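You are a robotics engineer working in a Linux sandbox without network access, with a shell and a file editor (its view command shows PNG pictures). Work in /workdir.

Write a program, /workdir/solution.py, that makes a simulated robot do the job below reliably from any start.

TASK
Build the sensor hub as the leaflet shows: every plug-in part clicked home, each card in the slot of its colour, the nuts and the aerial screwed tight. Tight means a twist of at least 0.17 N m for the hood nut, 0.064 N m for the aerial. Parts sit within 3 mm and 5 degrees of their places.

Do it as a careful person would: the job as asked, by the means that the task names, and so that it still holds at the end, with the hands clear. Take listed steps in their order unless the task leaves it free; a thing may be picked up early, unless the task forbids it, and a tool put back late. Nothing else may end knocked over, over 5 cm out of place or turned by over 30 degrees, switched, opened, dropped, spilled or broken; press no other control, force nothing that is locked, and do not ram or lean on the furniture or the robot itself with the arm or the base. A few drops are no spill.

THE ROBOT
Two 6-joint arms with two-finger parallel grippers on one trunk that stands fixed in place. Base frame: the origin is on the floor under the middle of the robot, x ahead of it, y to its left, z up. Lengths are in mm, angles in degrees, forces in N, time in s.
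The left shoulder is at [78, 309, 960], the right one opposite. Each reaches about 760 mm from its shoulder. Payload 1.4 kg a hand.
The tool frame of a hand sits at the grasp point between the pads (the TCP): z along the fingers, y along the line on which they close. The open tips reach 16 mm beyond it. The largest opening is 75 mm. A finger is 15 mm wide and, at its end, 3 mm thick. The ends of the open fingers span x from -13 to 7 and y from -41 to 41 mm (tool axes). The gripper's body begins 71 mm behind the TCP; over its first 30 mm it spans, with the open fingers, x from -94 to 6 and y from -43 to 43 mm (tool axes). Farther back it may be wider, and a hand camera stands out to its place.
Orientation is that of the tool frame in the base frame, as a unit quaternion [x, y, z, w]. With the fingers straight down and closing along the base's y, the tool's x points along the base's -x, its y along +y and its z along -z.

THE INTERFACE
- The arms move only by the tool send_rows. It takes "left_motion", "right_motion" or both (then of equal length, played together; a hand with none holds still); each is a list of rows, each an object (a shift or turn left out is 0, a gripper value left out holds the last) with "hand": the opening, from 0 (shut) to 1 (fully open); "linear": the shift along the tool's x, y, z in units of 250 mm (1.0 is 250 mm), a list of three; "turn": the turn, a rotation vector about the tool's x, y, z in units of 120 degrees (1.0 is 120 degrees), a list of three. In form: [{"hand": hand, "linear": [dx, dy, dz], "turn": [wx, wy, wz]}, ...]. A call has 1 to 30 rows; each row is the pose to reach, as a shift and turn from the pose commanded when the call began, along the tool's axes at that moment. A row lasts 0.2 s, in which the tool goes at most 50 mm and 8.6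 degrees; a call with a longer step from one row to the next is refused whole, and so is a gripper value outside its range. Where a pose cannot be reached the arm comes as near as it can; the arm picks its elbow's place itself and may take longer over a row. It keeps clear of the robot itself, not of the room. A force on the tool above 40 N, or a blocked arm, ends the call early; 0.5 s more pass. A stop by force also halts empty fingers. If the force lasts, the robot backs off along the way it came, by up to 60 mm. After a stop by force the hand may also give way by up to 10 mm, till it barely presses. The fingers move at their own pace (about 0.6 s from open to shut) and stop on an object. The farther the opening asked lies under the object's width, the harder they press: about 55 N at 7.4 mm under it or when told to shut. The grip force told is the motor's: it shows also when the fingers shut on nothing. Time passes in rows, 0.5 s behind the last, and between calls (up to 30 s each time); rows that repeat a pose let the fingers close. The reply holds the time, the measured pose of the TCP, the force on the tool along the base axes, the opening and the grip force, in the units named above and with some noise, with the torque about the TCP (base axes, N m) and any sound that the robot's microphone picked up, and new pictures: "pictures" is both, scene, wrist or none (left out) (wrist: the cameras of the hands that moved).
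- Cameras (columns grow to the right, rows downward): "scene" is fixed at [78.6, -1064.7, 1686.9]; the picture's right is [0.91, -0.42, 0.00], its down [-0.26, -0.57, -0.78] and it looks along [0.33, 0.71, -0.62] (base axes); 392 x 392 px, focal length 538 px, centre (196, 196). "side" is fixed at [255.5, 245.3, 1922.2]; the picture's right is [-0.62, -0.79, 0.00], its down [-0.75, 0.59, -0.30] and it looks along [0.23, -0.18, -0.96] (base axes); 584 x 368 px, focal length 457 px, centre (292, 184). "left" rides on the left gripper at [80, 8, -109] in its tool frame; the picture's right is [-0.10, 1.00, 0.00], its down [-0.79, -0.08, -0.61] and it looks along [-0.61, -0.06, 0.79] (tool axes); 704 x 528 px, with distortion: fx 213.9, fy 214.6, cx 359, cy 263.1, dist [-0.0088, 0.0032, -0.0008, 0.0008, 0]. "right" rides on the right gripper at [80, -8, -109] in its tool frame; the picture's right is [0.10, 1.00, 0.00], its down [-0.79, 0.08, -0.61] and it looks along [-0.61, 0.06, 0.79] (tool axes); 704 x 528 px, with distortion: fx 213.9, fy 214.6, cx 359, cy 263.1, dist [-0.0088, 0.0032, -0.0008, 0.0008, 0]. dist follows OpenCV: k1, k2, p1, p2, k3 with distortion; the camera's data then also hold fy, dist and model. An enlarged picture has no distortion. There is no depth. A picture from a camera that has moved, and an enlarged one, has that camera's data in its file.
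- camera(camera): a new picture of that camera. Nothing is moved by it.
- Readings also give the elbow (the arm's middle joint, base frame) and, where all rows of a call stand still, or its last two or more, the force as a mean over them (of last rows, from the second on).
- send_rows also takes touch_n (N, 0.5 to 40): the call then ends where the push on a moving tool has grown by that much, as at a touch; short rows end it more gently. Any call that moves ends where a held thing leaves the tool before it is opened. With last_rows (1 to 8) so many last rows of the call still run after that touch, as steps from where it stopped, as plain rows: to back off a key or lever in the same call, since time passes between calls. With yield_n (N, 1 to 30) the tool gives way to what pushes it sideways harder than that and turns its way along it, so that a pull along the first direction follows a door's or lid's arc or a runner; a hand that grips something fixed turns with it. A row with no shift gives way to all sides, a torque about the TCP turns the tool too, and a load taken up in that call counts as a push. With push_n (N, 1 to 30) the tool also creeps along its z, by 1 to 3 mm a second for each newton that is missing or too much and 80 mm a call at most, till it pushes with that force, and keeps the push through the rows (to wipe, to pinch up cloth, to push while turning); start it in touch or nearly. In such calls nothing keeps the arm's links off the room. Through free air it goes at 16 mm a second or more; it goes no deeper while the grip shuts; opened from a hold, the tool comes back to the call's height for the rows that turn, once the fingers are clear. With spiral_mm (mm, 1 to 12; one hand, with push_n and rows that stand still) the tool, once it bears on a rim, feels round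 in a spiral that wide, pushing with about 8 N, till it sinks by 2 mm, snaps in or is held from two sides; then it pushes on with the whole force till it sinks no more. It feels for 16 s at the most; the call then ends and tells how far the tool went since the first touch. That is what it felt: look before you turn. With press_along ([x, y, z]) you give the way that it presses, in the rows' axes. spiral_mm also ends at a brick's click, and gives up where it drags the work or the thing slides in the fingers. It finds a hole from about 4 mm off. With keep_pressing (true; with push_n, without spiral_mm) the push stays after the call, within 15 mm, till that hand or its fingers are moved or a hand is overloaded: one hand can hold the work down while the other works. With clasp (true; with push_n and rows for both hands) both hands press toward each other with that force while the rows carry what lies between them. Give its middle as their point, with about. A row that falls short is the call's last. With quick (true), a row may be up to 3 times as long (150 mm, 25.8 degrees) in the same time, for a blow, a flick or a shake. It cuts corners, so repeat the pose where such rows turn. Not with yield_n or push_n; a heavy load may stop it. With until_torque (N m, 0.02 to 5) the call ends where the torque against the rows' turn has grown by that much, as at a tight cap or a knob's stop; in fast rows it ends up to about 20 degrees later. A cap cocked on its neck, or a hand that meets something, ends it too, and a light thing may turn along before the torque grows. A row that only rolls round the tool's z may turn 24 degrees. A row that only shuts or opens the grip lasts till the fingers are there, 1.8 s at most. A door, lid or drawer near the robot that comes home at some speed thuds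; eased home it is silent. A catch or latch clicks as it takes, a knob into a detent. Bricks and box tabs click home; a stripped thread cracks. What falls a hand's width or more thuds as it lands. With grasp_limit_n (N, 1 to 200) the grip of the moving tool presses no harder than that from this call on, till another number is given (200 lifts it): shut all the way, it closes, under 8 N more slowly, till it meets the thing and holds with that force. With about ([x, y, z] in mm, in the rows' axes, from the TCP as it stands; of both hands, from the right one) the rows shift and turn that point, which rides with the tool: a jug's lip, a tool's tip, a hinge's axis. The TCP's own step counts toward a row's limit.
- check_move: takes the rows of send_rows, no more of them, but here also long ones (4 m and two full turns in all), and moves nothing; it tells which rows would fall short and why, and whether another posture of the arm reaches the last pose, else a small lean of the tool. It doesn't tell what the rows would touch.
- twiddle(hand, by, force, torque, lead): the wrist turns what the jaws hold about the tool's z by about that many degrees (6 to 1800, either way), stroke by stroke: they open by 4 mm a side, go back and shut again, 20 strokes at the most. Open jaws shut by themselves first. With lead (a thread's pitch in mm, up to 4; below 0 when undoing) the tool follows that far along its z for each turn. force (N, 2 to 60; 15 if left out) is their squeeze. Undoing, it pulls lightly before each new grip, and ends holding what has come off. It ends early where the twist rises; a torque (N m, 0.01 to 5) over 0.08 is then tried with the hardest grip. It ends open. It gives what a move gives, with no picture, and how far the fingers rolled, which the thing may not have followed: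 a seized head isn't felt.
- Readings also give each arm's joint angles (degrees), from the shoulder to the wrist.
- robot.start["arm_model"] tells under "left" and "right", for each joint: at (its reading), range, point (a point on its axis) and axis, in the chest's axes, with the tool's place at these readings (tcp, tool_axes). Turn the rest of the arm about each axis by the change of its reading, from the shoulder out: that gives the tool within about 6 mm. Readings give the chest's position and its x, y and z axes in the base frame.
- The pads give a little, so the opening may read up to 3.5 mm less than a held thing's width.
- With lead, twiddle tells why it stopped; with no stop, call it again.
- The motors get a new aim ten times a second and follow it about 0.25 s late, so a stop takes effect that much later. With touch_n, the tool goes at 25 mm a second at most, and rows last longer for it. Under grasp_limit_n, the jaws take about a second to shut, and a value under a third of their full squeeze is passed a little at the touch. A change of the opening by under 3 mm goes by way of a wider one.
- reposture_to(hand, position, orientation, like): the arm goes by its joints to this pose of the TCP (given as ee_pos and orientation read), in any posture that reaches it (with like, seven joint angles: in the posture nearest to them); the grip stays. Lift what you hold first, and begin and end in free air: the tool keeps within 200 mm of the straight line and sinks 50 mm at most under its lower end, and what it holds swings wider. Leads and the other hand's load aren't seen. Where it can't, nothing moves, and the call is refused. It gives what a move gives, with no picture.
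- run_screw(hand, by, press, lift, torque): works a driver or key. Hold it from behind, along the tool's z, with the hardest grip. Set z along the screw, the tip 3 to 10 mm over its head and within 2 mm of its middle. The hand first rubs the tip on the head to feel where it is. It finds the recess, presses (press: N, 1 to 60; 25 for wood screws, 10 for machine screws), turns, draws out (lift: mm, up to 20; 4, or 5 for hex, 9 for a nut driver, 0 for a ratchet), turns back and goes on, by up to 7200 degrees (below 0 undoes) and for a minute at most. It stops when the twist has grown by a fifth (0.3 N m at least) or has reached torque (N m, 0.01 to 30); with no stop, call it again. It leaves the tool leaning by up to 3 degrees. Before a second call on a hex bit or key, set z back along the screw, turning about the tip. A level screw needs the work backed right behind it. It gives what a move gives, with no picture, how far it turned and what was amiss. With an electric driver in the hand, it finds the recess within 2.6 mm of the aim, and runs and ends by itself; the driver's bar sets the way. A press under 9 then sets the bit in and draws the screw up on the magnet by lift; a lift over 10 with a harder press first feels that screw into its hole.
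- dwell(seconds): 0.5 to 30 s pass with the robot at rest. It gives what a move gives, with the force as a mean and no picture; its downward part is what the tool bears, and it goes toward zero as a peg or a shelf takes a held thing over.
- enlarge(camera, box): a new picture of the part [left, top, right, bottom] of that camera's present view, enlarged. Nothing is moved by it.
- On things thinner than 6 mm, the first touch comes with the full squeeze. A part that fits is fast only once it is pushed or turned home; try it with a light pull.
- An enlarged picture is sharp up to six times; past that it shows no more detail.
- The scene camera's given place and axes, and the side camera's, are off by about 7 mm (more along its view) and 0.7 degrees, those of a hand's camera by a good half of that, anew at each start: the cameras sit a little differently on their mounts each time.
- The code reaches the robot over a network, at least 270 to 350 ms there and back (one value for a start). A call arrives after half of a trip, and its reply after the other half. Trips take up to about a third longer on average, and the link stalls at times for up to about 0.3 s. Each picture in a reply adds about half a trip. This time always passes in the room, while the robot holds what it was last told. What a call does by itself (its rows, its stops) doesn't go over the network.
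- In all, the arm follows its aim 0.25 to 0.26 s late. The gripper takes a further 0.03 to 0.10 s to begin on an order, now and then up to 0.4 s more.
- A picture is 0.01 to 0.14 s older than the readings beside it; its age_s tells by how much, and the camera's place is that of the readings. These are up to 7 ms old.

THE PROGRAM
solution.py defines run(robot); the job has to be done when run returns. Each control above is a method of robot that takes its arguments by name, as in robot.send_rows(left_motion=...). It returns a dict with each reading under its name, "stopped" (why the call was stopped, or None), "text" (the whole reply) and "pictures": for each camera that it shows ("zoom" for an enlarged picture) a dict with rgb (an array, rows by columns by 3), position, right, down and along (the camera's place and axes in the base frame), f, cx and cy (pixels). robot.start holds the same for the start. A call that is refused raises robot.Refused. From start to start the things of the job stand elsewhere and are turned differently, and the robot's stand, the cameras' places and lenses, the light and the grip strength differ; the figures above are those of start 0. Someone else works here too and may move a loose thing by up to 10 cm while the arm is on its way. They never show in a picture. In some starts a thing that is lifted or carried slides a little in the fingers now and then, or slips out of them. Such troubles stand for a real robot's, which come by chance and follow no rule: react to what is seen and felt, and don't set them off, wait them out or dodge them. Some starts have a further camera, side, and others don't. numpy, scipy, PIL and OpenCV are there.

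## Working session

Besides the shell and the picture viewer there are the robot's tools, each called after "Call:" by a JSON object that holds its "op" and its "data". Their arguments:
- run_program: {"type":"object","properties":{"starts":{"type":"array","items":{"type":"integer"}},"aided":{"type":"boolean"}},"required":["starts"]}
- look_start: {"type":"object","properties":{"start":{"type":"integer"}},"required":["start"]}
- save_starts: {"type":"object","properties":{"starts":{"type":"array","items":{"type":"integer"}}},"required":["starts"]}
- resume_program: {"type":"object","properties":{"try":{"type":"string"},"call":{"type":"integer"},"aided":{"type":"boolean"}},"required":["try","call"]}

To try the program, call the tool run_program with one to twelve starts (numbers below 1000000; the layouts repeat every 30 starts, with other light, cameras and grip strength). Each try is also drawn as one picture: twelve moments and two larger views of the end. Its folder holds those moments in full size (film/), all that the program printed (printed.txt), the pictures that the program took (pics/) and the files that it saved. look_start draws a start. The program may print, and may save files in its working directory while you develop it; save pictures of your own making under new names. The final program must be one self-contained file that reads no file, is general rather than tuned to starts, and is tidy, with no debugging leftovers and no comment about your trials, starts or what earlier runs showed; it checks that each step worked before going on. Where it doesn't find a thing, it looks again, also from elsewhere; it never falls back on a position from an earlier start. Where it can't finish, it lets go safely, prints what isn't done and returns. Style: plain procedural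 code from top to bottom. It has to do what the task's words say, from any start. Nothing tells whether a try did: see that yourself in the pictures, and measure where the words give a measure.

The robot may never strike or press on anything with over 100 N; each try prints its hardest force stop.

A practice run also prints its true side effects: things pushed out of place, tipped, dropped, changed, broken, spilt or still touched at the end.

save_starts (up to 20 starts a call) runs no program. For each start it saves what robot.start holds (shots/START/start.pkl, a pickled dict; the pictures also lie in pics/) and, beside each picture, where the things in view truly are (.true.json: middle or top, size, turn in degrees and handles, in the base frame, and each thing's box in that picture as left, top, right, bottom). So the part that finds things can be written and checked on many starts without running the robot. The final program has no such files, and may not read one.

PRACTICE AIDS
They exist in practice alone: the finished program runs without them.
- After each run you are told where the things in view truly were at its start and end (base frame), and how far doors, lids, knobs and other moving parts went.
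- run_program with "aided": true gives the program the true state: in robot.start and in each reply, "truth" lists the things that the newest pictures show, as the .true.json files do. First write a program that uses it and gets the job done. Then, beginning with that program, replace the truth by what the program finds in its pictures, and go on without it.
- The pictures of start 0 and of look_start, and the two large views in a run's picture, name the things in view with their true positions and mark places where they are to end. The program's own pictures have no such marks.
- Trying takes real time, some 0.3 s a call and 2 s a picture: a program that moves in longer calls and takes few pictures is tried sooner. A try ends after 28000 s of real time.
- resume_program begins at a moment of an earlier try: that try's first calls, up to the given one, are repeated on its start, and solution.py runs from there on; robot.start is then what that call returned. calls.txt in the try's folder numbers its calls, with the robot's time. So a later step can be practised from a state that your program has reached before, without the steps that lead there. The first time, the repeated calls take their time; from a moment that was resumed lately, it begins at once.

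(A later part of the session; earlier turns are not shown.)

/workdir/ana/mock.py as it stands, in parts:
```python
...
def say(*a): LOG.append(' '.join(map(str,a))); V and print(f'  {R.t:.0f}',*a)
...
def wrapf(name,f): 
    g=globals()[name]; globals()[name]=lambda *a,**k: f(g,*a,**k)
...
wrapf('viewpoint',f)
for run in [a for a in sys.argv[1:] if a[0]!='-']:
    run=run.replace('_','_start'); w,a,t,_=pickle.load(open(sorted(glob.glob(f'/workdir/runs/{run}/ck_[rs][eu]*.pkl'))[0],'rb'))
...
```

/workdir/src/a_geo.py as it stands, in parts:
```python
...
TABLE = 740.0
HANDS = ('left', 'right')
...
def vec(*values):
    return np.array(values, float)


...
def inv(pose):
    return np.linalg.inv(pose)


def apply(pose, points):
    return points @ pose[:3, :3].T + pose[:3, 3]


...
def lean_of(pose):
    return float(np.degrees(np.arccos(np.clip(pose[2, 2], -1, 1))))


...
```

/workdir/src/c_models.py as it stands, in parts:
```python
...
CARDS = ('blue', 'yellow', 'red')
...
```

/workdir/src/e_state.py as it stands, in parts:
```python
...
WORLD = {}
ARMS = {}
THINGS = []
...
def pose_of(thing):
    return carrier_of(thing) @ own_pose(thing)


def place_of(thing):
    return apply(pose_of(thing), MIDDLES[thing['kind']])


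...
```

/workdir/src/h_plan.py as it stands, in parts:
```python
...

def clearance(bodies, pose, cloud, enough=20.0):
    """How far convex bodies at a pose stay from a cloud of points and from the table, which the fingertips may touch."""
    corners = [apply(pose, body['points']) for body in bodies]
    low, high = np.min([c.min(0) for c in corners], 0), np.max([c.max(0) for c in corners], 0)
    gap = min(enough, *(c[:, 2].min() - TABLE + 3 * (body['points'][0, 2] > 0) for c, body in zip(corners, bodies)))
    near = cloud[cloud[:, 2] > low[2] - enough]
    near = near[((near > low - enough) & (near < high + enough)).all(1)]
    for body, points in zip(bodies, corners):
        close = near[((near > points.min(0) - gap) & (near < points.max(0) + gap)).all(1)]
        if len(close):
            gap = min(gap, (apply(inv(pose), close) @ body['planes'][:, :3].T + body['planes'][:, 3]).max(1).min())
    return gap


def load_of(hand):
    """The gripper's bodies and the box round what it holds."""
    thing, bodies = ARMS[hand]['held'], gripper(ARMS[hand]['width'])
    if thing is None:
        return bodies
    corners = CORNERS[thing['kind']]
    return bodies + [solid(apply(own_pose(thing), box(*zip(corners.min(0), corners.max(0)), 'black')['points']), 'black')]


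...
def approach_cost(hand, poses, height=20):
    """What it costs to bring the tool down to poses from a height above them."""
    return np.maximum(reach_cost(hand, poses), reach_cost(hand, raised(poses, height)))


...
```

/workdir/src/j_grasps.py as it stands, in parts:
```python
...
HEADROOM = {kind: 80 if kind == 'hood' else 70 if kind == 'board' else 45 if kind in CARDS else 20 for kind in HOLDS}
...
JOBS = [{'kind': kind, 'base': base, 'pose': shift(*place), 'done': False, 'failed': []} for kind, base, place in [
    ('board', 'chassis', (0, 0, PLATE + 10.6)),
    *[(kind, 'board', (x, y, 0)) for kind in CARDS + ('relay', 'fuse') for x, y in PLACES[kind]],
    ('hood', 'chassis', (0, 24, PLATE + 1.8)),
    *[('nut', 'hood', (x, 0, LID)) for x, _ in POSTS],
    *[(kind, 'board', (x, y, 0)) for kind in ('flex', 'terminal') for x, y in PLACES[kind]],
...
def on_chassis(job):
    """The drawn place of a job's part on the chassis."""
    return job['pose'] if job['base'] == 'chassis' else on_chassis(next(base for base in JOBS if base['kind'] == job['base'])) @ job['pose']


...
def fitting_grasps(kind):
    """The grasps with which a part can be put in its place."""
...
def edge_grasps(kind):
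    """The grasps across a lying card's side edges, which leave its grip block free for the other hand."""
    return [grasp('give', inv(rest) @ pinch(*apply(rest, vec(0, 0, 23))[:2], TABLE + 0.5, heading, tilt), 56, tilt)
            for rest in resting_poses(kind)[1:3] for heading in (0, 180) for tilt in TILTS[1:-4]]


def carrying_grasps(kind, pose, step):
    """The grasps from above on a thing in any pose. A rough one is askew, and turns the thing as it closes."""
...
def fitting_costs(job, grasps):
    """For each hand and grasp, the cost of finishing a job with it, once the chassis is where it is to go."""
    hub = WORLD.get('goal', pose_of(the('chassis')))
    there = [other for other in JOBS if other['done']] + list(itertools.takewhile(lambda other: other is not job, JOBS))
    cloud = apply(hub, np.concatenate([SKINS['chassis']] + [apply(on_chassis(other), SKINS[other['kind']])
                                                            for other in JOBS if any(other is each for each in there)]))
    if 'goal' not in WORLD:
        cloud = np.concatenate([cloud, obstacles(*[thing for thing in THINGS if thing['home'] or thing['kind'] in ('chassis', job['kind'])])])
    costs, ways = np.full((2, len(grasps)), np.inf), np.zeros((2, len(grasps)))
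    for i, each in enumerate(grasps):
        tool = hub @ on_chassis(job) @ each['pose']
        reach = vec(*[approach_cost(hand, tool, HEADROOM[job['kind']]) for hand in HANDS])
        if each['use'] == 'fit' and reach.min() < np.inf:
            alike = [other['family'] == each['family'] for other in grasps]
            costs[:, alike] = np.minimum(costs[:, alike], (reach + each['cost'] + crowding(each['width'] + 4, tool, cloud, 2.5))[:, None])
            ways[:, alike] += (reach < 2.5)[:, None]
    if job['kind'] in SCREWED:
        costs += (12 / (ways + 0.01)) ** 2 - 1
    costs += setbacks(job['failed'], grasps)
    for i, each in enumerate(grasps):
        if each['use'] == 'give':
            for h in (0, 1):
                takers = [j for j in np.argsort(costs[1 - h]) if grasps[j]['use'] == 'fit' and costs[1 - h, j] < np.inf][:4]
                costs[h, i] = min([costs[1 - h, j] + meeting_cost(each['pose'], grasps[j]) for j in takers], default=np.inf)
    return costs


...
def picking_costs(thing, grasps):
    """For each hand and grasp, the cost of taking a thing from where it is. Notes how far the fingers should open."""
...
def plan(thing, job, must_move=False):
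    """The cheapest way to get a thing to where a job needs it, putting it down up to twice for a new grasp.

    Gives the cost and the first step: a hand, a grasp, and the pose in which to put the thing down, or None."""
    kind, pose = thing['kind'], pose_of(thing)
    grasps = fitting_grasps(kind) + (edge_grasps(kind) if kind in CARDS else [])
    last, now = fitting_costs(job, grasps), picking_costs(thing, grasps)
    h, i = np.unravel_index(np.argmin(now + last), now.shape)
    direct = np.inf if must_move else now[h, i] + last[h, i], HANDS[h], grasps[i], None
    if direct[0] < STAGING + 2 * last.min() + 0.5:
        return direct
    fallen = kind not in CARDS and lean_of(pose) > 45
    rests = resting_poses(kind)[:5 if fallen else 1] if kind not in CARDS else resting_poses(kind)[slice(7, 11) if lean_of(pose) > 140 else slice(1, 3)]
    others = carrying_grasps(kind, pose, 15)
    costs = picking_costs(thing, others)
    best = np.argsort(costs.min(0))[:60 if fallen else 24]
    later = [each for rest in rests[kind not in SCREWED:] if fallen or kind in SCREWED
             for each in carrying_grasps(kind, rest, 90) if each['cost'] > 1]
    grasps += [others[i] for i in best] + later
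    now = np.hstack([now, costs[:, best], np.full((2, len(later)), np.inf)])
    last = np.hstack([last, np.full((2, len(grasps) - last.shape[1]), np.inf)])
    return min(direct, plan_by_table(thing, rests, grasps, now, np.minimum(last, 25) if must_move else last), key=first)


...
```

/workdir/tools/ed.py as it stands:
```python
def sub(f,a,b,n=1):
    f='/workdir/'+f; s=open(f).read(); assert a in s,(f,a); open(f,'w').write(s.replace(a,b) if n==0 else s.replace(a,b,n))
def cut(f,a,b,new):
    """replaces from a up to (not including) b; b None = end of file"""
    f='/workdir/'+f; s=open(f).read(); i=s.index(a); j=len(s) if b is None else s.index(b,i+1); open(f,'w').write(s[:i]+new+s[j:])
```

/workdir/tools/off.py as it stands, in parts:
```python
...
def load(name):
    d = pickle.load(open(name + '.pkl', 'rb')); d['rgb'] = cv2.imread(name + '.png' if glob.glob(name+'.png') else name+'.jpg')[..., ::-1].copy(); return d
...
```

```bash
cd /workdir; cat src/c_models.py; cat ana/why.py ana/far.py
```

```text
# ---------------------------------------------------------------- shapes of the things

COLOURS = {
    'table': (140, 146, 144), 'pcb': (25, 85, 58), 'cream': (190, 182, 150), 'green': (55, 150, 70),
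    'black': (28, 28, 30), 'white': (200, 200, 195), 'gold': (185, 145, 50), 'metal': (165, 165, 178),
    'post': (120, 122, 118), 'blue': (35, 90, 180), 'yellow': (210, 175, 35), 'red': (180, 40, 40),
    'orange': (215, 105, 30), 'purple': (115, 40, 160), 'hood': (50, 80, 120), 'brown': (90, 55, 30),
    'finger': (40, 40, 40)}
MATERIALS = list(COLOURS)
CARDS = ('blue', 'yellow', 'red')


def solid(points, material, radius=0.0):
    """A convex body: its corners, face planes, edges with their two faces, and edge radius."""
    points = np.array(points, float)
    hull = ConvexHull(points)
    planes, face = np.unique(hull.equations.round(5) + 0.0, axis=0, return_inverse=True)
    edges = [[*(set(corners) & set(hull.simplices[j])), face[i], face[j]]
             for i, corners in enumerate(hull.simplices) for j in hull.neighbors[i] if face[i] < face[j]]
    return {'points': points, 'planes': planes, 'edges': np.array(edges), 'radius': radius,
            'material': MATERIALS.index(material)}


def box(xs, ys, zs, material, radius=0.0):
    return solid(list(itertools.product(xs, ys, zs)), material, radius)


def span(middle, size):
    return middle - size / 2, middle + size / 2


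def rod(x, y, zs, width, material, sides=16, top=None, phase=0.0):
    angles = (np.arange(sides) + phase) * 2 * np.pi / sides
    return solid([(x + w / 2 * np.cos(a), y + w / 2 * np.sin(a), z)
                  for z, w in zip(zs, (width, top or width)) for a in angles], material)


def wall(xs, ys, height, material, inner):
    """A socket's wall, chamfered at the top on its inner side (an axis and a sign)."""
    points = [(x, y, z) for x in xs for y in ys for z in (0, height - 1.2, height)]
    axis, sign = inner
    edge = (xs, ys)[axis][sign > 0]
    return solid([np.array(p) - np.eye(3)[axis] * sign * 1.2 * (p[2] == height and p[axis] == edge)
                  for p in points], material)


def socket(x, y, length, width, height, material, key=None):
    xs, ys = span(x, length), span(y, width)
    fronts = [xs] if key is None else [(xs[0], x + key - 2.1), (x + key + 2.1, xs[1])]
    return [wall((xs[0], xs[0] + 2), ys, height, material, (0, 1)),
            wall((xs[1] - 2, xs[1]), ys, height, material, (0, -1)),
            wall(xs, (ys[1] - 2, ys[1]), height, material, (1, -1))] + [
        wall(part, (ys[0], ys[0] + 2), height, material, (1, 1)) for part in fronts]


def finger_shape(width):
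    """Both fingers at an opening and the gripper's body, in the tool frame."""
    sections = [(16, -7, 0, 2), (-10, -30.4, 0.8, 6.5), (-30, -47.8, 2, 14.8), (-50, -75, 4.1, 23.3), (-62, -94, 4.6, 24)]
    shape = [box((-96, 8), (-62, 62), (-100, -60), 'finger')]
    for side in (-1, 1):
        rings = [[(x, side * (width / 2 + y), z) for x in (back, 6) for y in (inner, outer)]
                 for z, back, inner, outer in sections]
        shape += [solid(a + b, 'finger') for a, b in zip(rings, rings[1:])]
    return shape


def card_shape(colour):
    return [box((-0.7, 0.7), (-28, 28), (5, 34), colour), box((-0.7, 0.7), (-28, 6.7), (0, 5), colour),
            box((-0.7, 0.7), (9.3, 28), (0, 5), colour), box((-6, 6), (-16, 16), (34, 44), colour, 1),
            box((0.7, 1.7), (-11, -1), (14.5, 24.5), 'black'), box((0.7, 1.7), (5, 15), (16.5, 21.5), 'black'),
            rod(0, -10, (44, 44.1), 5.5, 'white')]


# Where the plug-in parts go on the board, and the sockets' length, width, height, material and key.
PLACES = {'blue': [(-95, 20)], 'yellow': [(-67, 20)], 'red': [(-39, 20)],
          'relay': [(98, 38), (66, 38), (34, 38)], 'fuse': [(82, -3), (42, -3)],
          'flex': [(-96, -48), (-64, -48), (-32, -48), (0, -48)], 'terminal': [(32, -48), (64, -48), (96, -48)]}
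SOCKETS = {'relay': (19.6, 32.6, 7, 'black', 3.8), 'fuse': (30.6, 14.6, 6, 'black', None),
           'flex': (28.6, 16.6, 4.2, 'cream', 5), 'terminal': (26.6, 18.6, 6, 'green', 5)}
PLATE = 16.7
LID = 65
PINS = [(-109, 58), (109, -12)]
STANDOFFS = [(x, y) for x in (-109, 0, 109) for y in (-58, 58)] + PINS[1:]
POSTS = [(-125, 24), (125, 24)]


def board_shape():
    shape = [box((-115, 115), (-65, 65), (-1.6, 0), 'pcb'), box((-14, 8), (-11.5, 27.5), (0, 24.4), 'black', 1),
             box(span(-3, 18.5), span(8, 7.5), (24.4, 24.45), 'white')]
    shape += [rod(x, y, (0, 0.05), 7.7, 'gold') for x, y in PINS]
    shape += [box(span(x, 7.8), span(-31, 4.4), (0, 1), 'black') for x in range(-100, 100, 32)]
    for colour in CARDS:
        x, y = PLACES[colour][0]
        shape += [box(span(x, 18.6), span(y, 69.3), (0, 0.05), colour), box(span(x, 6.7), span(y, 40.4), (0, 7.4), 'black')]
        shape += [box(span(x, 7.9), span(y + side * 28.2, 7.3), (0, 20), 'white') for side in (-1, 1)]
    return shape + [body for kind in SOCKETS for x, y in PLACES[kind] for body in socket(x, y, *SOCKETS[kind])]


def chassis_shape():
    return ([box((-145, 145), (-75, 75), (4.5, PLATE - 1), 'table'), box((-145, 145), (-75, 75), (PLATE - 1, PLATE), 'metal', 0.5)]
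            + [rod(x, y, (PLATE, PLATE + 9), 8.5, 'gold', 6, phase=0.5) for x, y in STANDOFFS]
            + [rod(x, y, (PLATE + 9, PLATE + 14.5), 3.7, 'post', 8) for x, y in PINS]
            + [rod(x, y, (PLATE, PLATE + 63.2), 11.4, 'post', 6, phase=0.5) for x, y in POSTS]
            + [rod(x, y, (PLATE + 63.2, PLATE + 76.4), 6, 'post', 8) for x, y in POSTS]
            + [rod(x, y, (PLATE + 76.4, PLATE + 79), 6, 'post', 8, top=3.5) for x, y in POSTS])


def hood_shape():
    return [box((-138, 138), (-46.8, 46.8), (11.5, LID), 'hood', 0.5), box((-137, 137), (44, 46.85), (0, LID - 3), 'hood', 0.5),
            *[box(span(x, 3), (-46.9, 46.9), (0, LID - 3), 'hood', 0.5) for x in (-136.55, 136.55)],
            box(span(0, 54), span(0, 16.6), (LID, LID + 15.5), 'black', 1.5), box(span(-70, 67), span(-30, 14.3), (LID, LID + 0.05), 'white'),
            rod(75, 0, (LID, LID + 3), 12, 'gold', 6, phase=0.5), rod(75, 0, (LID + 3, LID + 10), 5, 'gold', 8),
            *[rod(x, 0, (LID, LID + 0.05), 5.2, 'black') for x, _ in POSTS]]


SHAPES = {
    'chassis': chassis_shape(), 'board': board_shape(), 'hood': hood_shape(),
    **{colour: card_shape(colour) for colour in CARDS},
    'relay': [box((-7.5, 7.5), (-14, 14), (4.2, 27), 'orange', 1), box(span(0, 14.3), span(0, 27.3), (0, 4.2), 'black'),
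              box(span(3.8, 3.3), (-16, -14), (1, 4.4), 'orange'), box(span(0, 6.8), span(-10.8, 3.4), (27, 27.1), 'white')],
    'fuse': [box((-13, 13), (-5, 5), (0, 18), 'purple', 1)] + [box(span(x, 6.1), (-5.1, 5.1), (0, 5), 'white') for x in (-8, 8)],
    'flex': [box((-12, 12), (-6.1, 6.1), (0, 12), 'cream', 1), box(span(5.1, 2.9), (-8.3, -6), (1, 3.4), 'cream'),
             box(span(-5.5, 9.7), (-0.2, 0.2), (12, 30.7), 'brown'), box(span(-5.5, 9.7), span(0, 3.8), (30.7, 37.4), 'black', 0.5)]
    + [box(span(x, 1.8), (-6.2, 6.2), (0, 5.1), 'table', 0.4) for x in (-11.2, 11.2)],
    'terminal': [box((-11, 11), (-7, 7), (0, 18), 'green', 1), box(span(5, 3), (-9, -7), (1, 5), 'green')]
    + [box(span(x, 4), (-7.1, -7), (8.8, 13.3), 'black') for x in (-7.1, 0, 7.1)]
    + [rod(x, 1, (18, 18.2), 4.5, 'white') for x in (-7.1, 0, 7.1)],
    'nut': [rod(0, 0, (4, 14), 24.2, 'black', 20), rod(0, 0, (0, 4), 13, 'black')],
    'aerial': [rod(0, 0, (0, 13.4), 15.2, 'gold'), rod(0, 0, (13.4, 28), 15.3, 'black'), rod(0, 0, (28, 34.5), 15.3, 'black', top=9.8),
               rod(0, 0, (34.5, 74), 9.8, 'black', top=8), rod(0, 0, (74, 76), 8, 'black', top=5)]}
CORNERS = {kind: np.concatenate([body['points'] for body in shape]) for kind, shape in SHAPES.items()}
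MIDDLES = {kind: (points.min(0) + points.max(0)) / 2 for kind, points in CORNERS.items()}
COUNTS = {'chassis': 1, 'board': 1, 'hood': 1, **{kind: len(PLACES[kind]) for kind in PLACES}, 'nut': 2, 'aerial': 1}
SYMMETRY = {'fuse': 180, 'nut': 20, 'aerial': 20}
WRIST = [box((-76, -12), (-32, 32), (-205, -100), 'finger'), box((-140, -12), (-36, 36), (-205, -132), 'finger'),
         box((8, 66), (-22, 22), (-125, -80), 'finger'), box((64, 96), (-24, 24), (-126, -94), 'finger')]


def skin(shape):
    """Points on the surface of a shape, for finding how near something comes to it."""
    cloud = []
    for body in shape:
        low, high = body['points'].min(0), body['points'].max(0)
        if high[2] - low[2] > 0.3:
            spacing = 2.5 if (high - low).max() < 100 else 5
            axes = [np.linspace(a, b, int((b - a) / spacing) + 2) for a, b in zip(low, high)]
            grid = np.stack(np.meshgrid(*axes), -1).reshape(-1, 3)
            cloud += [grid[(grid == high).any(1) | (grid == low)[:, :2].any(1)]]
    return np.concatenate(cloud)


SKINS = {kind: skin(shape) for kind, shape in SHAPES.items()}
__name__='x'; exec(open('/workdir/ana/find2.py').read())
ims=[]
for a in sys.argv[1:]:
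    run,kind=a.split(':')[:2]; run=run.replace('_','_start'); start_replay(run); st=int(run.split('start')[1])
    w,_,t,_=pickle.load(open(f'/workdir/runs/{run}/ck_replay.pkl','rb')); WORLD.update(w); THINGS[:]=t
    ps=[vec(*k[1:]) for k in truth(st) if k[0]==kind and all(norm(vec(*k[1:])-place_of(o))>30 for o in things_of(kind) if o['found'])] if a.count(':')<2 else [vec(*map(float,a.split(':')[2].split(',')))]
    for p in ps[:1]:
      print(a,p)
      for d in wides():
        goto(d); u=pixels_of(d,p)
        if not in_frame(d,u,10): continue
        col=hues(d); im=d['rgb'].copy(); s=''
        for hull in blobs(col,MAIN[kind]):
            if norm(centroid(hull)-u)<45 and cv2.contourArea(hull)>60:
                cv2.polylines(im,[hull.astype('i4')],True,(255,0,255)); P=silhouette_poses(d,kind,hull)
                s+=f' free {stands_free(col,hull)} n {len(P)}'
                if P:
                    z=snap(d['hand'],apply(P[0],CORNERS[kind])); th=[t for t in things_of(kind) if not t['found']][0]; r=best_match(z,th,P); s+=f" f{z['f']:.0f} score {r[0]:.0f}"
        print('  ',d['n'],s); c=u.astype(int); im=cv2.resize(np.pad(im,((70,70),(70,70),(0,0)))[c[1]:c[1]+140,c[0]:c[0]+140],None,fx=2,fy=2); cv2.putText(im,f"{st}:{d['n']}",(3,14),0,.45,(255,255,0),1); ims.append(im)
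out('a',tile(ims,5))
import sys,time; sys.path.insert(0,'/workdir/tools'); from off import *
exec(src(*sorted(f[9:] for f in glob.glob('/workdir/src/[a-y]_*.py'))))
for run in sys.argv[1:]:
    run=run.replace('_','_start'); w,a,t,_=pickle.load(open(f'/workdir/runs/{run}/ck_placed.pkl','rb'))
    WORLD.clear(); WORLD.update(w,kept=[]); ARMS.update(a); THINGS[:]=t
    way=chassis_way(); print(run,len(way),way[-1][:2,3],yaw_of(way[-1]),[t['kind'] for t in lying_in(swept(way),the('chassis'))], pose_of(the('chassis'))[:3,3])
    h,s=post_holds(way); print(s)
    cloud=obstacles(the('chassis')); P=pose_of(the('chassis'))
    for k in (0,len(way)//2,-1): print([round(max(clearance(gripper(40),way[k]@pinch(*post,PLATE+35,hd,40),cloud,40) for hd in range(0,360,15))) for post in POSTS])
    WORLD['goal']=way[-1]; WORLD['kept']=swept(way)
    for t in lying_in(swept(way),the('chassis')):
        print(t['kind'],place_of(t).round(),lean_of(pose_of(t)),len(t['failed']),'on chassis',apply(inv(P),place_of(t)).round())
        jobs=[j for j in JOBS if j['kind']==t['kind']]; g=fitting_grasps(t['kind'])
        print(' fit',[fitting_costs(j,g).min(1) for j in jobs],'pick',picking_costs(t,g).min(1),picking_costs(t,carrying_grasps(t['kind'],pose_of(t),15)).min(1), plan(t,jobs[1],True)[0])
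    print([(t['kind'],*place_of(t).round()[:2].astype(int).tolist()) for t in known()])
```

```bash
cd /workdir; cat > /tmp/e3.py <<'EOF'
exec(open('/workdir/tools/ed.py').read())
cut('src/h_plan.py','def clearance(','def load_of(','''def boxed(points, low, high):
    x, y, z = points.T
    return points[(x > low[0]) & (x < high[0]) & (y > low[1]) & (y < high[1]) & (z > low[2]) & (z < high[2])]


def clearance(bodies, pose, cloud, enough=20.0):
    """How far convex bodies at a pose stay from a cloud of points and from the table, which the fingertips may touch."""
    points = np.array([body['points'] for body in bodies])
    lows, highs = apply(pose, points).min(1), apply(pose, points).max(1)
    gap = min(enough, (lows[:, 2] - TABLE + 3 * (points[:, 0, 2] > 0)).min())
    near = boxed(cloud, lows.min(0) - gap, highs.max(0) + gap)
    for body, low, high in zip(bodies, lows, highs):
        if len(near) and len(close := boxed(near, low - gap, high + gap)):
            gap = min(gap, (body['planes'] @ inv(pose) @ np.vstack([close.T, np.ones(len(close))])).max(0).min())
    return gap


''')
sub('src/j_grasps.py','''    costs, ways = np.full((2, len(grasps)), np.inf), np.zeros((2, len(grasps)))
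    for i, each in enumerate(grasps):
        tool = hub @ on_chassis(job) @ each['pose']
        reach = vec(*[approach_cost(hand, tool, HEADROOM[job['kind']]) for hand in HANDS])
''','''    costs, ways = np.full((2, len(grasps)), np.inf), np.zeros((2, len(grasps)))
    tools = hub @ on_chassis(job) @ np.array([each['pose'] for each in grasps])
    reaches = np.stack([approach_cost(hand, tools, HEADROOM[job['kind']]) for hand in HANDS], 1)
    for each, tool, reach in zip(grasps, tools, reaches):
''')
EOF
python3 /tmp/e3.py; ls shots | tr '\n' ' '; python3 - <<'EOF'
import json,glob,numpy as np
for s in range(20):
    fs=glob.glob(f'/workdir/shots/{s}/pics/*.true.json')
    D={}
    for f in fs:
        d=json.load(open(f))
        for t in (d if isinstance(d,list) else d.get('things',d.get('truth'))):
            D[t['name']]=t
    if s==0: print(list(D), D[list(D)[0]])
    def g(k):
        out=[]
        for n,t in D.items():
            if k in n:
                p=t.get('middle',t.get('top')); out.append(f"({p[0]:.0f},{p[1]:.0f},{p[2]:.0f}|{t.get('turn')}|r{np.hypot(p[0]-60,abs(p[1])-300):.0f})")
        return ' '.join(out)
    print(s,'B',g('board'),'C',g('card'),'H',g('hood'),'Ch',g('chassis'))
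EOF
```

```text
0 1 10 11 12 13 14 15 16 17 18 19 2 3 4 5 6 7 8 9 ['hub chassis', 'main board', 'hub hood', 'blue sensor card', 'yellow sensor card', 'red sensor card', 'relay', 'fuse carrier', 'flex connector', 'terminal plug'] {'name': 'hub chassis', 'centre': [580.0, 40.0, 786.0], 'size': [290.0, 150.0, 93.0], 'yaw': -90.0, 'tilt': 0, 'foot_top_z': [740.0, 833.0], 'box': [145, 281, 267, 344]}Traceback (most recent call last):
  File "<stdin>", line 16, in <module>
  File "<stdin>", line 14, in g
TypeError: 'NoneType' object is not subscriptable
```

```bash
cd /workdir; python3 - <<'EOF'
import json,glob,numpy as np
for s in range(20):
    fs=glob.glob(f'/workdir/shots/{s}/pics/*.true.json')
    D={}
    for f in fs:
        d=json.load(open(f))
        for t in (d if isinstance(d,list) else d.get('things',d.get('truth'))):
            D[t['name']]=t
    def g(k):
        out=[]
        for n,t in D.items():
            if k in n:
                p=t['centre']; out.append(f"({p[0]:.0f},{p[1]:.0f}|{t.get('yaw'):.0f}|r{np.hypot(p[0]-60,abs(p[1])-300):.0f})")
        return ' '.join(out)
    print(s,'B',g('board'),'C',g('card'),'H',g('hood'),'Ch',g('chassis'))
EOF
```

```text
0 B (715,348|7|r657) C (423,244|-124|r367) (399,393|-116|r352) (505,506|-67|r490) H (645,-275|-90|r586) Ch (580,40|-90|r581)
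1 B (559,392|-99|r507) C (363,596|168|r424) (288,519|-5|r316) (421,340|-55|r363) H (509,-136|-176|r478) Ch (493,100|-91|r477)
2 B (651,427|-85|r604) C (485,524|-90|r480) (384,443|-70|r354) (507,463|31|r476) H (731,-290|-45|r671) Ch (580,90|-90|r561)
3 B (738,378|15|r682) C (483,274|-37|r424) (356,193|172|r315) (447,336|92|r389) H (632,-436|54|r588) Ch (524,-8|-88|r548)
4 B (525,395|-90|r475) C (362,169|-152|r329) (283,257|148|r227) (659,419|179|r611) H (581,-237|-172|r525) Ch (490,103|-88|r473)
5 B (639,410|-9|r589) C (437,395|92|r389) (310,417|-71|r276) (353,544|-156|r381) H (585,-212|-83|r532) Ch (532,97|-90|r514)
6 B (550,439|-93|r509) C (699,368|137|r643) (358,369|64|r306) (676,250|87|r618) H (633,-198|174|r582) Ch (523,88|-93|r509)
7 B (594,410|-173|r545) C (410,508|-129|r407) (292,486|-26|r297) (557,279|76|r497) H (558,-294|-84|r498) Ch (480,40|-90|r494)
8 B (556,273|-85|r497) C (453,316|-173|r393) (293,338|-43|r236) (365,165|158|r334) H (654,-434|159|r609) Ch (522,-16|91|r542)
9 B (715,516|62|r690) C (528,544|-164|r528) (436,225|46|r383) (519,367|-76|r464) H (594,-217|-96|r540) Ch (580,140|-90|r544)
10 B (676,337|72|r617) C (671,-2|-2|r680) (543,178|83|r498) (432,324|-125|r373) H (586,-374|-87|r531) Ch (518,-52|-93|r521)
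11 B (605,348|82|r547) C (434,484|-96|r417) (436,191|110|r391) (316,285|-158|r256) H (626,-356|-85|r569) Ch (530,-10|-90|r552)
12 B (625,345|-90|r567) C (526,530|-154|r520) (430,524|-110|r433) (739,313|-156|r679) H (678,-395|75|r625) Ch (608,35|-81|r609)
13 B (670,303|83|r610) C (372,236|-9|r318) (441,215|81|r390) (448,118|117|r429) H (688,-460|-104|r648) Ch (547,-86|-87|r532)
14 B (704,548|-165|r690) C (493,394|93|r443) (445,295|-152|r385) (479,561|-1|r494) H (638,-171|-88|r592) Ch (600,130|-89|r566)
15 B (633,570|52|r633) C (355,357|-172|r300) (299,485|1|r302) (554,396|-92|r503) H (651,-209|-27|r598) Ch (480,140|-90|r449)
16 B (551,410|-85|r503) C (325,292|-103|r265) (380,585|113|r429) (434,376|-178|r382) H (549,-247|-177|r492) Ch (462,80|-80|r458)
17 B (625,424|-2|r578) C (363,426|58|r328) (340,329|175|r281) (664,239|-134|r607) H (624,-254|-90|r566) Ch (532,126|-89|r503)
18 B (739,433|-29|r692) C (387,360|151|r332) (475,552|148|r486) (398,480|17|r383) H (639,-256|-90|r581) Ch (580,90|-90|r561)
19 B (690,359|77|r633) C (439,332|-119|r380) (511,438|-171|r472) (455,236|-30|r400) H (774,-458|-47|r731) Ch (659,-77|-80|r639)
```

```bash
cd /workdir; cat > mk.sh <<'EOF'
#!/bin/bash
# mk.sh [layouts...] : mock on layouts
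cd /workdir; export OMP_NUM_THREADS=1 OPENBLAS_NUM_THREADS=1
S=(024_60 025_181 025_212 025_183 025_214 025_245 023_126 023_127 025_218 025_249 025_190 025_221 025_252 023_73 024_74 025_195 025_256 023_77 024_168 024_169)
L="$@"; [ -z "$L" ] && L=$(seq 0 19); mkdir -p /tmp/mk
for l in $L; do echo "$l ${S[$l]}"; done | xargs -P2 -L1 bash -c 'python3 ana/mock.py $MF $1 > /tmp/mk/$0.txt 2>&1'
for l in $L; do echo -n "L$l "; tail -n ${T:-1} /tmp/mk/$l.txt | sed -E 's/terminal/T/g; s/relay/R/g; s/flex/X/g; s/fuse/U/g; s/0[0-9]+_start//; s/ calls [0-9]+ pics [0-9]+//' ; done
EOF
chmod +x mk.sh; time ./mk.sh
```

```text
Still running in the background as job /tmp/bash_jobs.1000/6fc256596ae8 (pid 11124).
```

```bash
cat /tmp/bash_jobs.1000/6fc256596ae8/stdout
```

```text
L0 60 cpu 79 time 1714 R:lf0/28 > U:rf0/10 > X:lf0/12 > T:rf0/22 > T:lf0/14 > nut:rf0/24 > DRAG[569.  39.]-90>[404.  20.]-90(0.2) red:lc0/32 > board:lf47/39 > board:lf20/39 blue:lg8/56 H36/12 yellow:lg9/56 H28/32 red:lg0/56 H20/12 R:lf28/28 R:lf20/28 R:lf44/15 > R:lf10/28 U:rf0/26 U:rf0/26 hood:rf28/56 nut:lr51/24 > nut:lf0/24 S235 nut:rf0/24 S235 X:lf0/12 X:rf28/24 X:rf28/24 NOT:X(unseen) T:rf0/14 T:lf0/14 T:rf0/22 > T:rf0/14 aerial:rf0/15 S235
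L1 181 cpu 77 time 1592 U:lf0/10 > U:lf0/10 > T:lf0/14 > nut:rf0/24 > DRAG[480.  99.]-91>[396. 100.]-100(1.1) board:lf1/39 blue:lg1/56 H44/32 NOT:yellow red:lg1/56 H36/32 R:rf10/28 R:lf0/15 R:lf0/28 U:lf0/26 U:lf0/10 hood:rf28/18 nut:lf0/24 S235 nut:rf0/24 S240 X:rf0/12 > X:lf0/12 X:rf0/24 > X:lf0/12 X:rf20/12 X:rf10/24 T:lf0/14 T:rf0/14 T:rf0/14 > T:lf0/14 aerial:rf2/15 S55
L2 212 cpu 86 time 1701 R:rf10/28 > X:rf0/12 > X:rf0/12 > X:lf0/12 > T:rf0/14 > T:rf0/22 > nut:lf0/24 > DRAG[580.  88.]-91>[420. -20.]-90(0.0) board:lf43/22 blue:lc10/33 > blue:lg0/56 H28/12 yellow:lg1/56 H20/12 red:lf11/12 R:rf0/28 R:lf28/15 R:lf28/15 U:rf28/26 U:lf20/26 hood:rf61/56 nut:lf0/24 S240 nut:lf0/24 > nut:lf0/24 > nut:lf0/24 > nut:lf0/24 > nut:lf0/24 > nut:lf0/24 > nut:lf0/24 > nut:lf0/24 > nut:lf0/24 > nut:lf0/24 > NOT:nut X:lf0/12 X:rf0/12 X:rf0/12 X:rf28/24 T:rf0/14 T:rf0/14 T:rf0/14 aerial:rf1/15 S240
L3 183 cpu 81 time 1717 R:rf0/15 > U:lf0/10 > X:rf0/12 > T:lf0/14 > nut:rf0/24 > DRAG[540.  -8.]-89>[412.   0.]-90(0.0) NOT:board blue:lr0/26 > blue:lg0/56 H36/12 yellow:lg19/56 H36/32 red:lc20/32 > red:lg0/56 H20/12 R:rf10/28 R:lf28/28 R:lf20/15 U:lf20/10 U:lf44/26 hood:rf44/56 > hood:rf20/18 nut:rr44/24 > nut:lf0/24 S240 nut:rf0/24 S240 X:rf28/24 X:rf10/12 X:rf0/12 X:rf0/12 > X:rf0/12 T:rf0/14 T:lf10/14 T:rf0/22 > T:rf0/14 aerial:rf1/15 S240
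L4 214 cpu 82 time 1672 blue:rc20/32 > X:lf0/12 > X:lf0/24 > nut:rf0/24 > DRAG[494.  99.]-88>[412.  -0.]-90(0.0) board:lf10/39 blue:rg0/56 H0/12 yellow:lg8/56 H28/12 red:lc36/32 > red:lg0/56 H20/12 R:lf28/28 R:rf10/15 R:lf20/15 U:lf20/10 U:lf10/26 hood:rf20/18 nut:lr28/24 > nut:lf0/24 S240 nut:rf0/24 S235 X:lf0/12 X:rf10/12 X:rf0/12 X:rr20/22 > X:rf0/12 T:rf0/14 T:rf0/14 T:rf44/14 > T:rf0/14 aerial:rf0/15 S235
L5 245 cpu 89 time 1799 R:rf0/15 > R:lf0/28 > T:rf0/14 > nut:lf0/24 > nut:lf0/24 > DRAG[521.  96.]-90>[412.   0.]-90(0.0) U:lf36/10 > board:lf27/39 > board:lf20/39 blue:lc10/32 > blue:lg0/56 H28/12 yellow:lg1/56 H28/12 red:lg2/56 H20/12 R:rf0/15 R:lf20/15 R:lf44/15 U:lf20/10 U:lf10/26 hood:rf20/56 nut:lf0/24 S240 nut:lf0/24 > nut:lf0/24 > nut:rf0/24 S240 X:lf28/24 X:rf10/12 X:rf51/24 > X:rf0/12 X:rf51/12 > X:rf0/12 T:rf0/14 T:rf28/22 T:rf28/14 > T:rf0/14 aerial:rf1/15 S235
L6 126 cpu 75 time 1814 R:lf0/28 > U:rf0/10 > X:rf0/12 > X:rf0/12 > T:rf0/14 > DRAG[517.  91.]-93>[404.  20.]-90(0.2) board:lf1/39 blue:lc51/12 > blue:rg28/56 H0/12 yellow:lc35/32 > yellow:lg0/56 H28/12 red:lc36/12 > red:lg0/56 H20/12 R:lf0/28 > R:lf28/28 R:lf20/15 R:lf10/15 U:rf0/26 U:lf51/10 > U:lf10/10 hood:rf28/18 nut:lf0/24 S235 nut:lr51/24 > nut:rf0/24 S240 X:rf28/24 X:rf10/12 X:rf28/24 X:rf0/12 T:rf0/14 T:lf28/22 T:rf0/22 > T:rf0/14 aerial:rf1/15 S235
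L7 127 cpu 57 time 1664 X:rf0/12 > T:rf0/14 > DRAG[480.  42.]-90>[404.  20.]-90(0.2) nut:lr36/24 > board:lf27/39 > board:lf0/39 blue:lg3/56 H36/12 yellow:lg2/56 H28/32 red:lc20/33 > red:lg0/56 H20/12 R:rf0/28 R:lf0/28 > R:rf0/28 R:lf0/28 > R:lf10/28 U:lf10/26 U:rf44/10 hood:rf20/56 nut:lf0/24 S235 nut:rf0/24 S235 X:lf28/24 X:rf10/12 X:rf0/12 X:rf28/24 T:rf0/14 T:rf0/14 T:rf0/14 > T:rf0/14 aerial:rf1/15 S235
L8 218 cpu 71 time 1706 X:rf0/12 > X:rf0/24 > T:rf0/22 > nut:lf0/24 > DRAG[510. -15.]91>[420. -40.]145(43.2) DRAG[420. -40.]145>[417. -40.]-167(43.0) DRAG[417. -40.]-167>[414. -40.]-114(7.0) DRAG[414. -40.]-114>[412. -40.]-90(0.1) board:lf19/22 blue:lc20/32 > blue:lg0/56 H20/12 yellow:lg11/56 H20/12 red:lg1/56 H10/12 R:rf0/28 R:lf36/28 R:lf36/28 U:lf28/10 U:lf20/10 hood:rf36/18 nut:lf0/24 S240 nut:rf0/24 S235 X:rf0/12 X:rf28/24 X:rf28/24 X:rf28/24 > X:rf0/12 T:rf0/14 T:rf28/22 T:rf0/14 aerial:rf0/15 S240
L9 249 cpu 57 time 1683 yellow:lg27/56 > red:lg10/56 > R:lf0/28 > U:lf0/10 > X:lf0/24 > X:lf0/12 > DRAG[580. 135.]-90>[420. 200.]-90(2.0) NOT:board blue:lc36/32 > blue:rg0/56 H0/12 yellow:rg0/56 H0/12 red:rg0/56 H0/12 R:lf0/28 R:lf0/15 R:lf44/15 > R:lf0/15 U:lf0/26 U:lf51/10 > U:lf0/10 hood:rf51/18 nut:lf0/24 S240 nut:lr44/24 > nut:lf0/24 S235 X:lf0/12 X:lf0/12 X:lf44/24 NOT:X T:rf0/14 > T:lf0/14 T:rf20/14 NOT:T aerial:rf0/15 > aerial:lf0/15 S235
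L10 190 cpu 90 time 1646 R:rf0/28 > R:rf0/28 > U:rf10/10 > U:lf0/10 > T:rf0/14 > nut:rf0/24 > DRAG[519. -56.]-93>[420. -20.]-90(0.0) R:lf0/28 > board:lf36/22 > board:lf10/22 NOT:blue yellow:lf37/32 red:lc20/32 > red:lg0/56 H20/12 R:rf0/28 R:rf0/15 R:lf20/15 U:rf0/10 U:lf20/10 hood:rf20/56 nut:rr10/24 > nut:lf0/24 S235 nut:rf0/24 S235 X:rf36/24 X:rf0/12 > X:rf10/12 X:rr44/25 > X:rf0/12 NOT:X(unseen) T:rf0/14 T:rf0/14 T:rf28/22 aerial:rf1/15 S235
L11 221 cpu 81 time 1682 R:rf0/15 > X:rf0/24 > nut:rf0/24 > DRAG[523.  -8.]-90>[420. -20.]-90(0.0) board:lf20/39 blue:lg1/56 H28/12 yellow:lg10/56 H20/12 red:lg1/56 H20/12 R:rf0/28 R:lf28/15 R:lf0/28 > R:lf20/15 U:rf0/10 U:lf20/10 hood:rf28/56 nut:rf0/24 > nut:lf0/24 S235 nut:rr44/24 > nut:rf0/24 S235 X:rf28/24 X:rf10/12 X:rf0/12 X:rf0/12 T:rf10/14 T:rf10/14 > T:rf0/14 T:rf51/22 > T:rf0/14 aerial:rf1/15 S235
L12 252 cpu 82 time 1748 R:rf0/28 > X:lf0/24 > T:rf10/14 > T:lf0/14 > nut:rf0/24 > DRAG[624.  39.]-82>[436. -20.]-90(0.7) board:lf36/22 blue:lc20/33 > blue:lg0/56 H28/12 yellow:lg1/56 H20/12 red:lr51/34 > red:lg0/56 H20/12 R:rf0/28 R:lf36/15 R:lf28/15 U:rf0/10 U:lf20/26 hood:rf44/56 > hood:rf28/18 nut:lf0/24 S95 nut:rf0/24 S235 X:rf28/24 X:lf28/24 X:rf36/24 X:rf20/12 > X:rf0/12 T:rf0/14 T:rf0/14 T:lf0/14 > T:lf28/22 aerial:rf2/15 S240
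L13 73 cpu 129 time 1682 red:lg1/56 > R:lf28/15 > R:rf10/15 > U:rf0/26 > nut:rf0/24 > nut:rf0/24 > DRAG[550. -91.]-87>[420. -20.]-90(0.0) red:lg20/56 > R:lf0/15 > board:lf38/22 > board:lf10/22 blue:lf26/32 yellow:lf37/32 red:lg20/56 H20/12 R:rf0/28 R:lf28/15 R:lf20/15 U:rf0/10 U:lf51/10 > U:lf20/10 hood:rf51/56 nut:rf0/24 > nut:rf0/24 > nut:rf0/24 > nut:rf0/24 > nut:rf0/24 > nut:rf0/24 > nut:rf0/24 > nut:rf0/24 > nut:rf0/24 > nut:rf0/24 > NOT:nut nut:rf0/24 S240 X:rf28/24 X:rf10/12 X:rf28/24 NOT:X T:rf0/14 T:rf0/14 T:rf0/14 aerial:rf2/15 S110
L14 74 cpu 103 time 1761 yellow:lc0/12 > R:lf0/15 > U:lf0/26 > X:rf0/24 > X:rf0/24 > X:rf0/12 > T:rf20/14 > T:lf0/22 > T:lf0/14 > nut:rr0/24 > DRAG[604. 134.]-89>[420.  20.]-90(0.9) NOT:board blue:lf49/32 yellow:lg0/56 H28/12 red:lg10/56 H20/12 R:lf28/28 R:lf20/15 R:lf44/28 > R:lf20/15 U:lf20/10 U:rf20/26 hood:rf36/56 nut:rr0/24 > nut:rf0/24 > nut:rf0/24 > nut:lr28/24 > nut:lf0/24 S240 nut:rf0/24 S235 X:rf20/12 X:rf10/12 X:rf0/12 NOT:X(unseen) T:rf0/14 T:lf0/14 T:lf10/14 aerial:rf0/15 S115
L15 195 cpu 87 time 1726 R:lf0/15 > R:lf0/28 > U:rf0/10 > nut:rf0/24 > DRAG[479. 136.]-91>[412.  -0.]-90(0.0) R:lf0/28 > board:lf48/39 > board:lf10/39 blue:lg9/56 H28/32 yellow:lg10/56 H20/12 red:lc20/32 > red:lg0/56 H20/12 R:rf0/28 R:rf0/15 R:lf20/15 U:rf0/10 U:lf10/26 hood:rf44/56 nut:rf0/24 > nut:lf0/24 S240 nut:rf0/24 S240 X:lf0/12 X:rf0/12 X:lr36/25 > X:lf0/12 X:rr36/18 > X:rf0/12 T:lf0/14 T:lf28/22 T:rf28/22 aerial:rf1/15 S240
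L16 256 cpu 71 time 1623 X:rf0/12 > T:rf0/14 > nut:rr0/24 > DRAG[462.  82.]-81>[428. -20.]-90(0.1) board:lf20/22 blue:lg1/56 H28/12 yellow:lg2/56 H20/12 red:lc0/10 > red:lg0/56 H20/12 R:rf0/15 R:lf36/28 R:lf28/15 U:rf0/10 U:lf20/26 hood:rf20/18 nut:rf0/24 > nut:lf0/24 S240 nut:rf0/24 S240 X:rf28/24 X:rf0/12 X:rf0/12 X:rf28/24 T:rf0/14 T:rf0/14 T:rf51/22 > T:rf0/14 aerial:rf1/15 S235
L17 77 cpu 86 time 1722 R:rf0/15 > R:lf0/15 > X:rf0/24 > T:rf0/14 > nut:lf0/24 > DRAG[516. 123.]-90>[412.  -0.]-90(0.0) red:lc36/12 > board:lf25/39 > board:lf10/22 blue:lc0/11 > blue:lg0/56 H28/12 yellow:lg1/56 H28/12 red:lg10/56 H20/12 R:rf0/28 R:lf28/15 R:lf44/28 > R:lf20/15 U:rf10/10 U:lf10/10 hood:rf28/56 nut:lf0/24 S235 nut:lf0/24 > nut:rf0/24 S240 X:rf28/24 X:rf10/12 X:rf20/12 X:rf51/24 T:rf0/14 T:rf0/14 T:rf10/14 aerial:rf1/15 S235
L18 168 cpu 78 time 1672 R:lf0/15 > X:rf0/12 > X:rf10/12 > X:lf0/24 > nut:lf0/24 > DRAG[577.  87.]-90>[412.  -0.]-90(0.0) board:lr51/44 > board:lf20/22 blue:lg10/56 H28/32 yellow:lf6/32 red:lc0/33 > red:lg0/56 H20/12 R:lf28/28 R:lf20/15 R:lf20/28 U:lf51/10 > U:lf20/10 U:lr51/25 > U:lf10/10 hood:rf36/56 nut:lf0/24 S240 nut:rr51/24 > nut:rf0/24 S235 X:lf0/12 X:rf10/12 X:rf0/12 X:rf51/24 T:rf28/22 T:rf0/14 > T:rf0/14 NOT:T aerial:rf0/15 S235
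L19 169 cpu 92 time 1890 R:rf10/28 > U:rf0/10 > X:rf36/12 > X:lf0/12 > X:rf0/12 > T:rf0/14 > T:rf10/22 > T:rf0/22 > nut:rr20/24 > DRAG[660. -83.]-79>[ 468. -200.]-90(7.4) R:rf0/28 > X:rf20/24 > nut:lf0/24 > board:lf44/22 > board:rf44/22 blue:lf26/32 yellow:lg1/56 H10/12 red:lg10/56 H10/12 R:rf0/15 R:rf36/15 R:lf20/28 > R:rf0/28 U:rf0/10 U:rr51/25 > U:rf0/10 hood:rr67/52 > hood:rf36/56 nut:rf0/24 S40 nut:lf0/24 > nut:rf0/24 S235 X:rf0/12 X:rf0/12 X:rf28/24 NOT:X T:rf0/14 T:rf0/14 T:rf0/14 aerial:rf1/15 S240
```

```bash
cd /workdir; cat > /tmp/e4.py <<'EOF'
exec(open('/workdir/tools/ed.py').read())
sub('ana/mock.py',"for run in [a for a","""def f(g,thing,job,must_move=False):
    r=g(thing,job,must_move)
    if np.isinf(r[0]):
        k=thing['kind']; gr=fitting_grasps(k)+(edge_grasps(k) if k in CARDS else []); car=carrying_grasps(k,pose_of(thing),15); T=pose_of(thing)@np.array([e['pose'] for e in car])
        say(f"INF[{k}{place_of(thing).round().astype(int)} lean{lean_of(pose_of(thing)):.0f} fit{fitting_costs(job,gr).min(1).round(1)} pick{picking_costs(thing,gr).min(1).round(1)} carry{picking_costs(thing,car).min(1).round(1)} reach{vec(*[approach_cost(h,T).min() for h in HANDS]).round(1)}]")
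        pickle.dump(({k:v for k,v in WORLD.items() if k!='robot'},ARMS,THINGS,[j['done'] for j in JOBS],[t is thing for t in THINGS].index(True),[j is job for j in JOBS].index(True)),open(f'/tmp/mk/inf_{run[9:]}_{k}.pkl','wb'))
    return r
wrapf('plan',f)
for run in [a for a""")
sub('src/j_grasps.py','''    best = np.argsort(costs.min(0))[:60 if fallen else 24]
''','''    by_tilt = np.argsort(costs + 100 * ...)
''') if 0 else 0
EOF
python3 /tmp/e4.py; ./mk.sh 1 3 9 10 13 18 19 14 > /dev/null; for l in 1 3 9 10 13 18 19 14; do echo L$l; grep -o 'INF\[[^]]*\][^]]*\][^]]*\][^]]*\][^]]*\]' /tmp/mk/$l.txt | uniq; done
```

```text
L1
INF[yellow[257 517 763] lean167 fit[0. 0.] pick[inf inf] carry[0.5 inf] reach[ 0. inf]
L3
INF[board[755 381 768] lean4 fit[0.1 0.1] pick[4.4 inf] carry[3.6 inf] reach[ 0. inf]
L9
INF[board[715 511 764] lean6 fit[0. 5.] pick[inf inf] carry[7.8 inf] reach[ 0. inf]
INF[flex[724  -6 759] lean0 fit[0.6 inf] pick[inf inf] carry[inf inf] reach[4.4 0.2]
INF[flex[724  -6 759] lean0 fit[0.6 5.9] pick[inf inf] carry[inf inf] reach[4.4 0.2]
INF[terminal[ 746 -121  749] lean0 fit[0.3 2.1] pick[inf inf] carry[inf inf] reach[inf  0.]
INF[terminal[ 746 -121  749] lean0 fit[0.3 0.8] pick[inf inf] carry[inf inf] reach[inf  0.]
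INF[terminal[ 746 -121  749] lean0 fit[0.3 0.6] pick[inf inf] carry[inf inf] reach[inf  0.]
L10
INF[blue[671  -4 742] lean82 fit[0.  0.1] pick[inf inf] carry[inf inf] reach[0. 0.]
L13
INF[flex[704 -92 759] lean0 fit[0.6 0.6] pick[inf inf] carry[inf inf] reach[inf  0.]
L18
INF[terminal[696 -14 749] lean0 fit[0.3 0.3] pick[inf inf] carry[inf inf] reach[0.1 0. ]
INF[terminal[696 -14 749] lean0 fit[0.5 0.3] pick[inf inf] carry[inf inf] reach[0.1 0. ]
INF[terminal[696 -14 749] lean0 fit[0.6 0.3] pick[inf inf] carry[inf inf] reach[0.1 0. ]
L19
INF[flex[ 586 -212  759] lean0 fit[0.6 0.6] pick[inf inf] carry[inf inf] reach[1.5 0. ]
INF[flex[ 586 -212  759] lean0 fit[1.1 0.6] pick[inf inf] carry[inf inf] reach[1.5 0. ]
INF[flex[ 586 -212  759] lean0 fit[2.  0.6] pick[inf inf] carry[inf inf] reach[1.5 0. ]
INF[flex[ 586 -212  759] lean0 fit[5.  0.6] pick[inf inf] carry[inf inf] reach[1.5 0. ]
L14
INF[board[705 553 764] lean5 fit[0.1 0.3] pick[7.4 inf] carry[5.6 inf] reach[ 0. inf]
```

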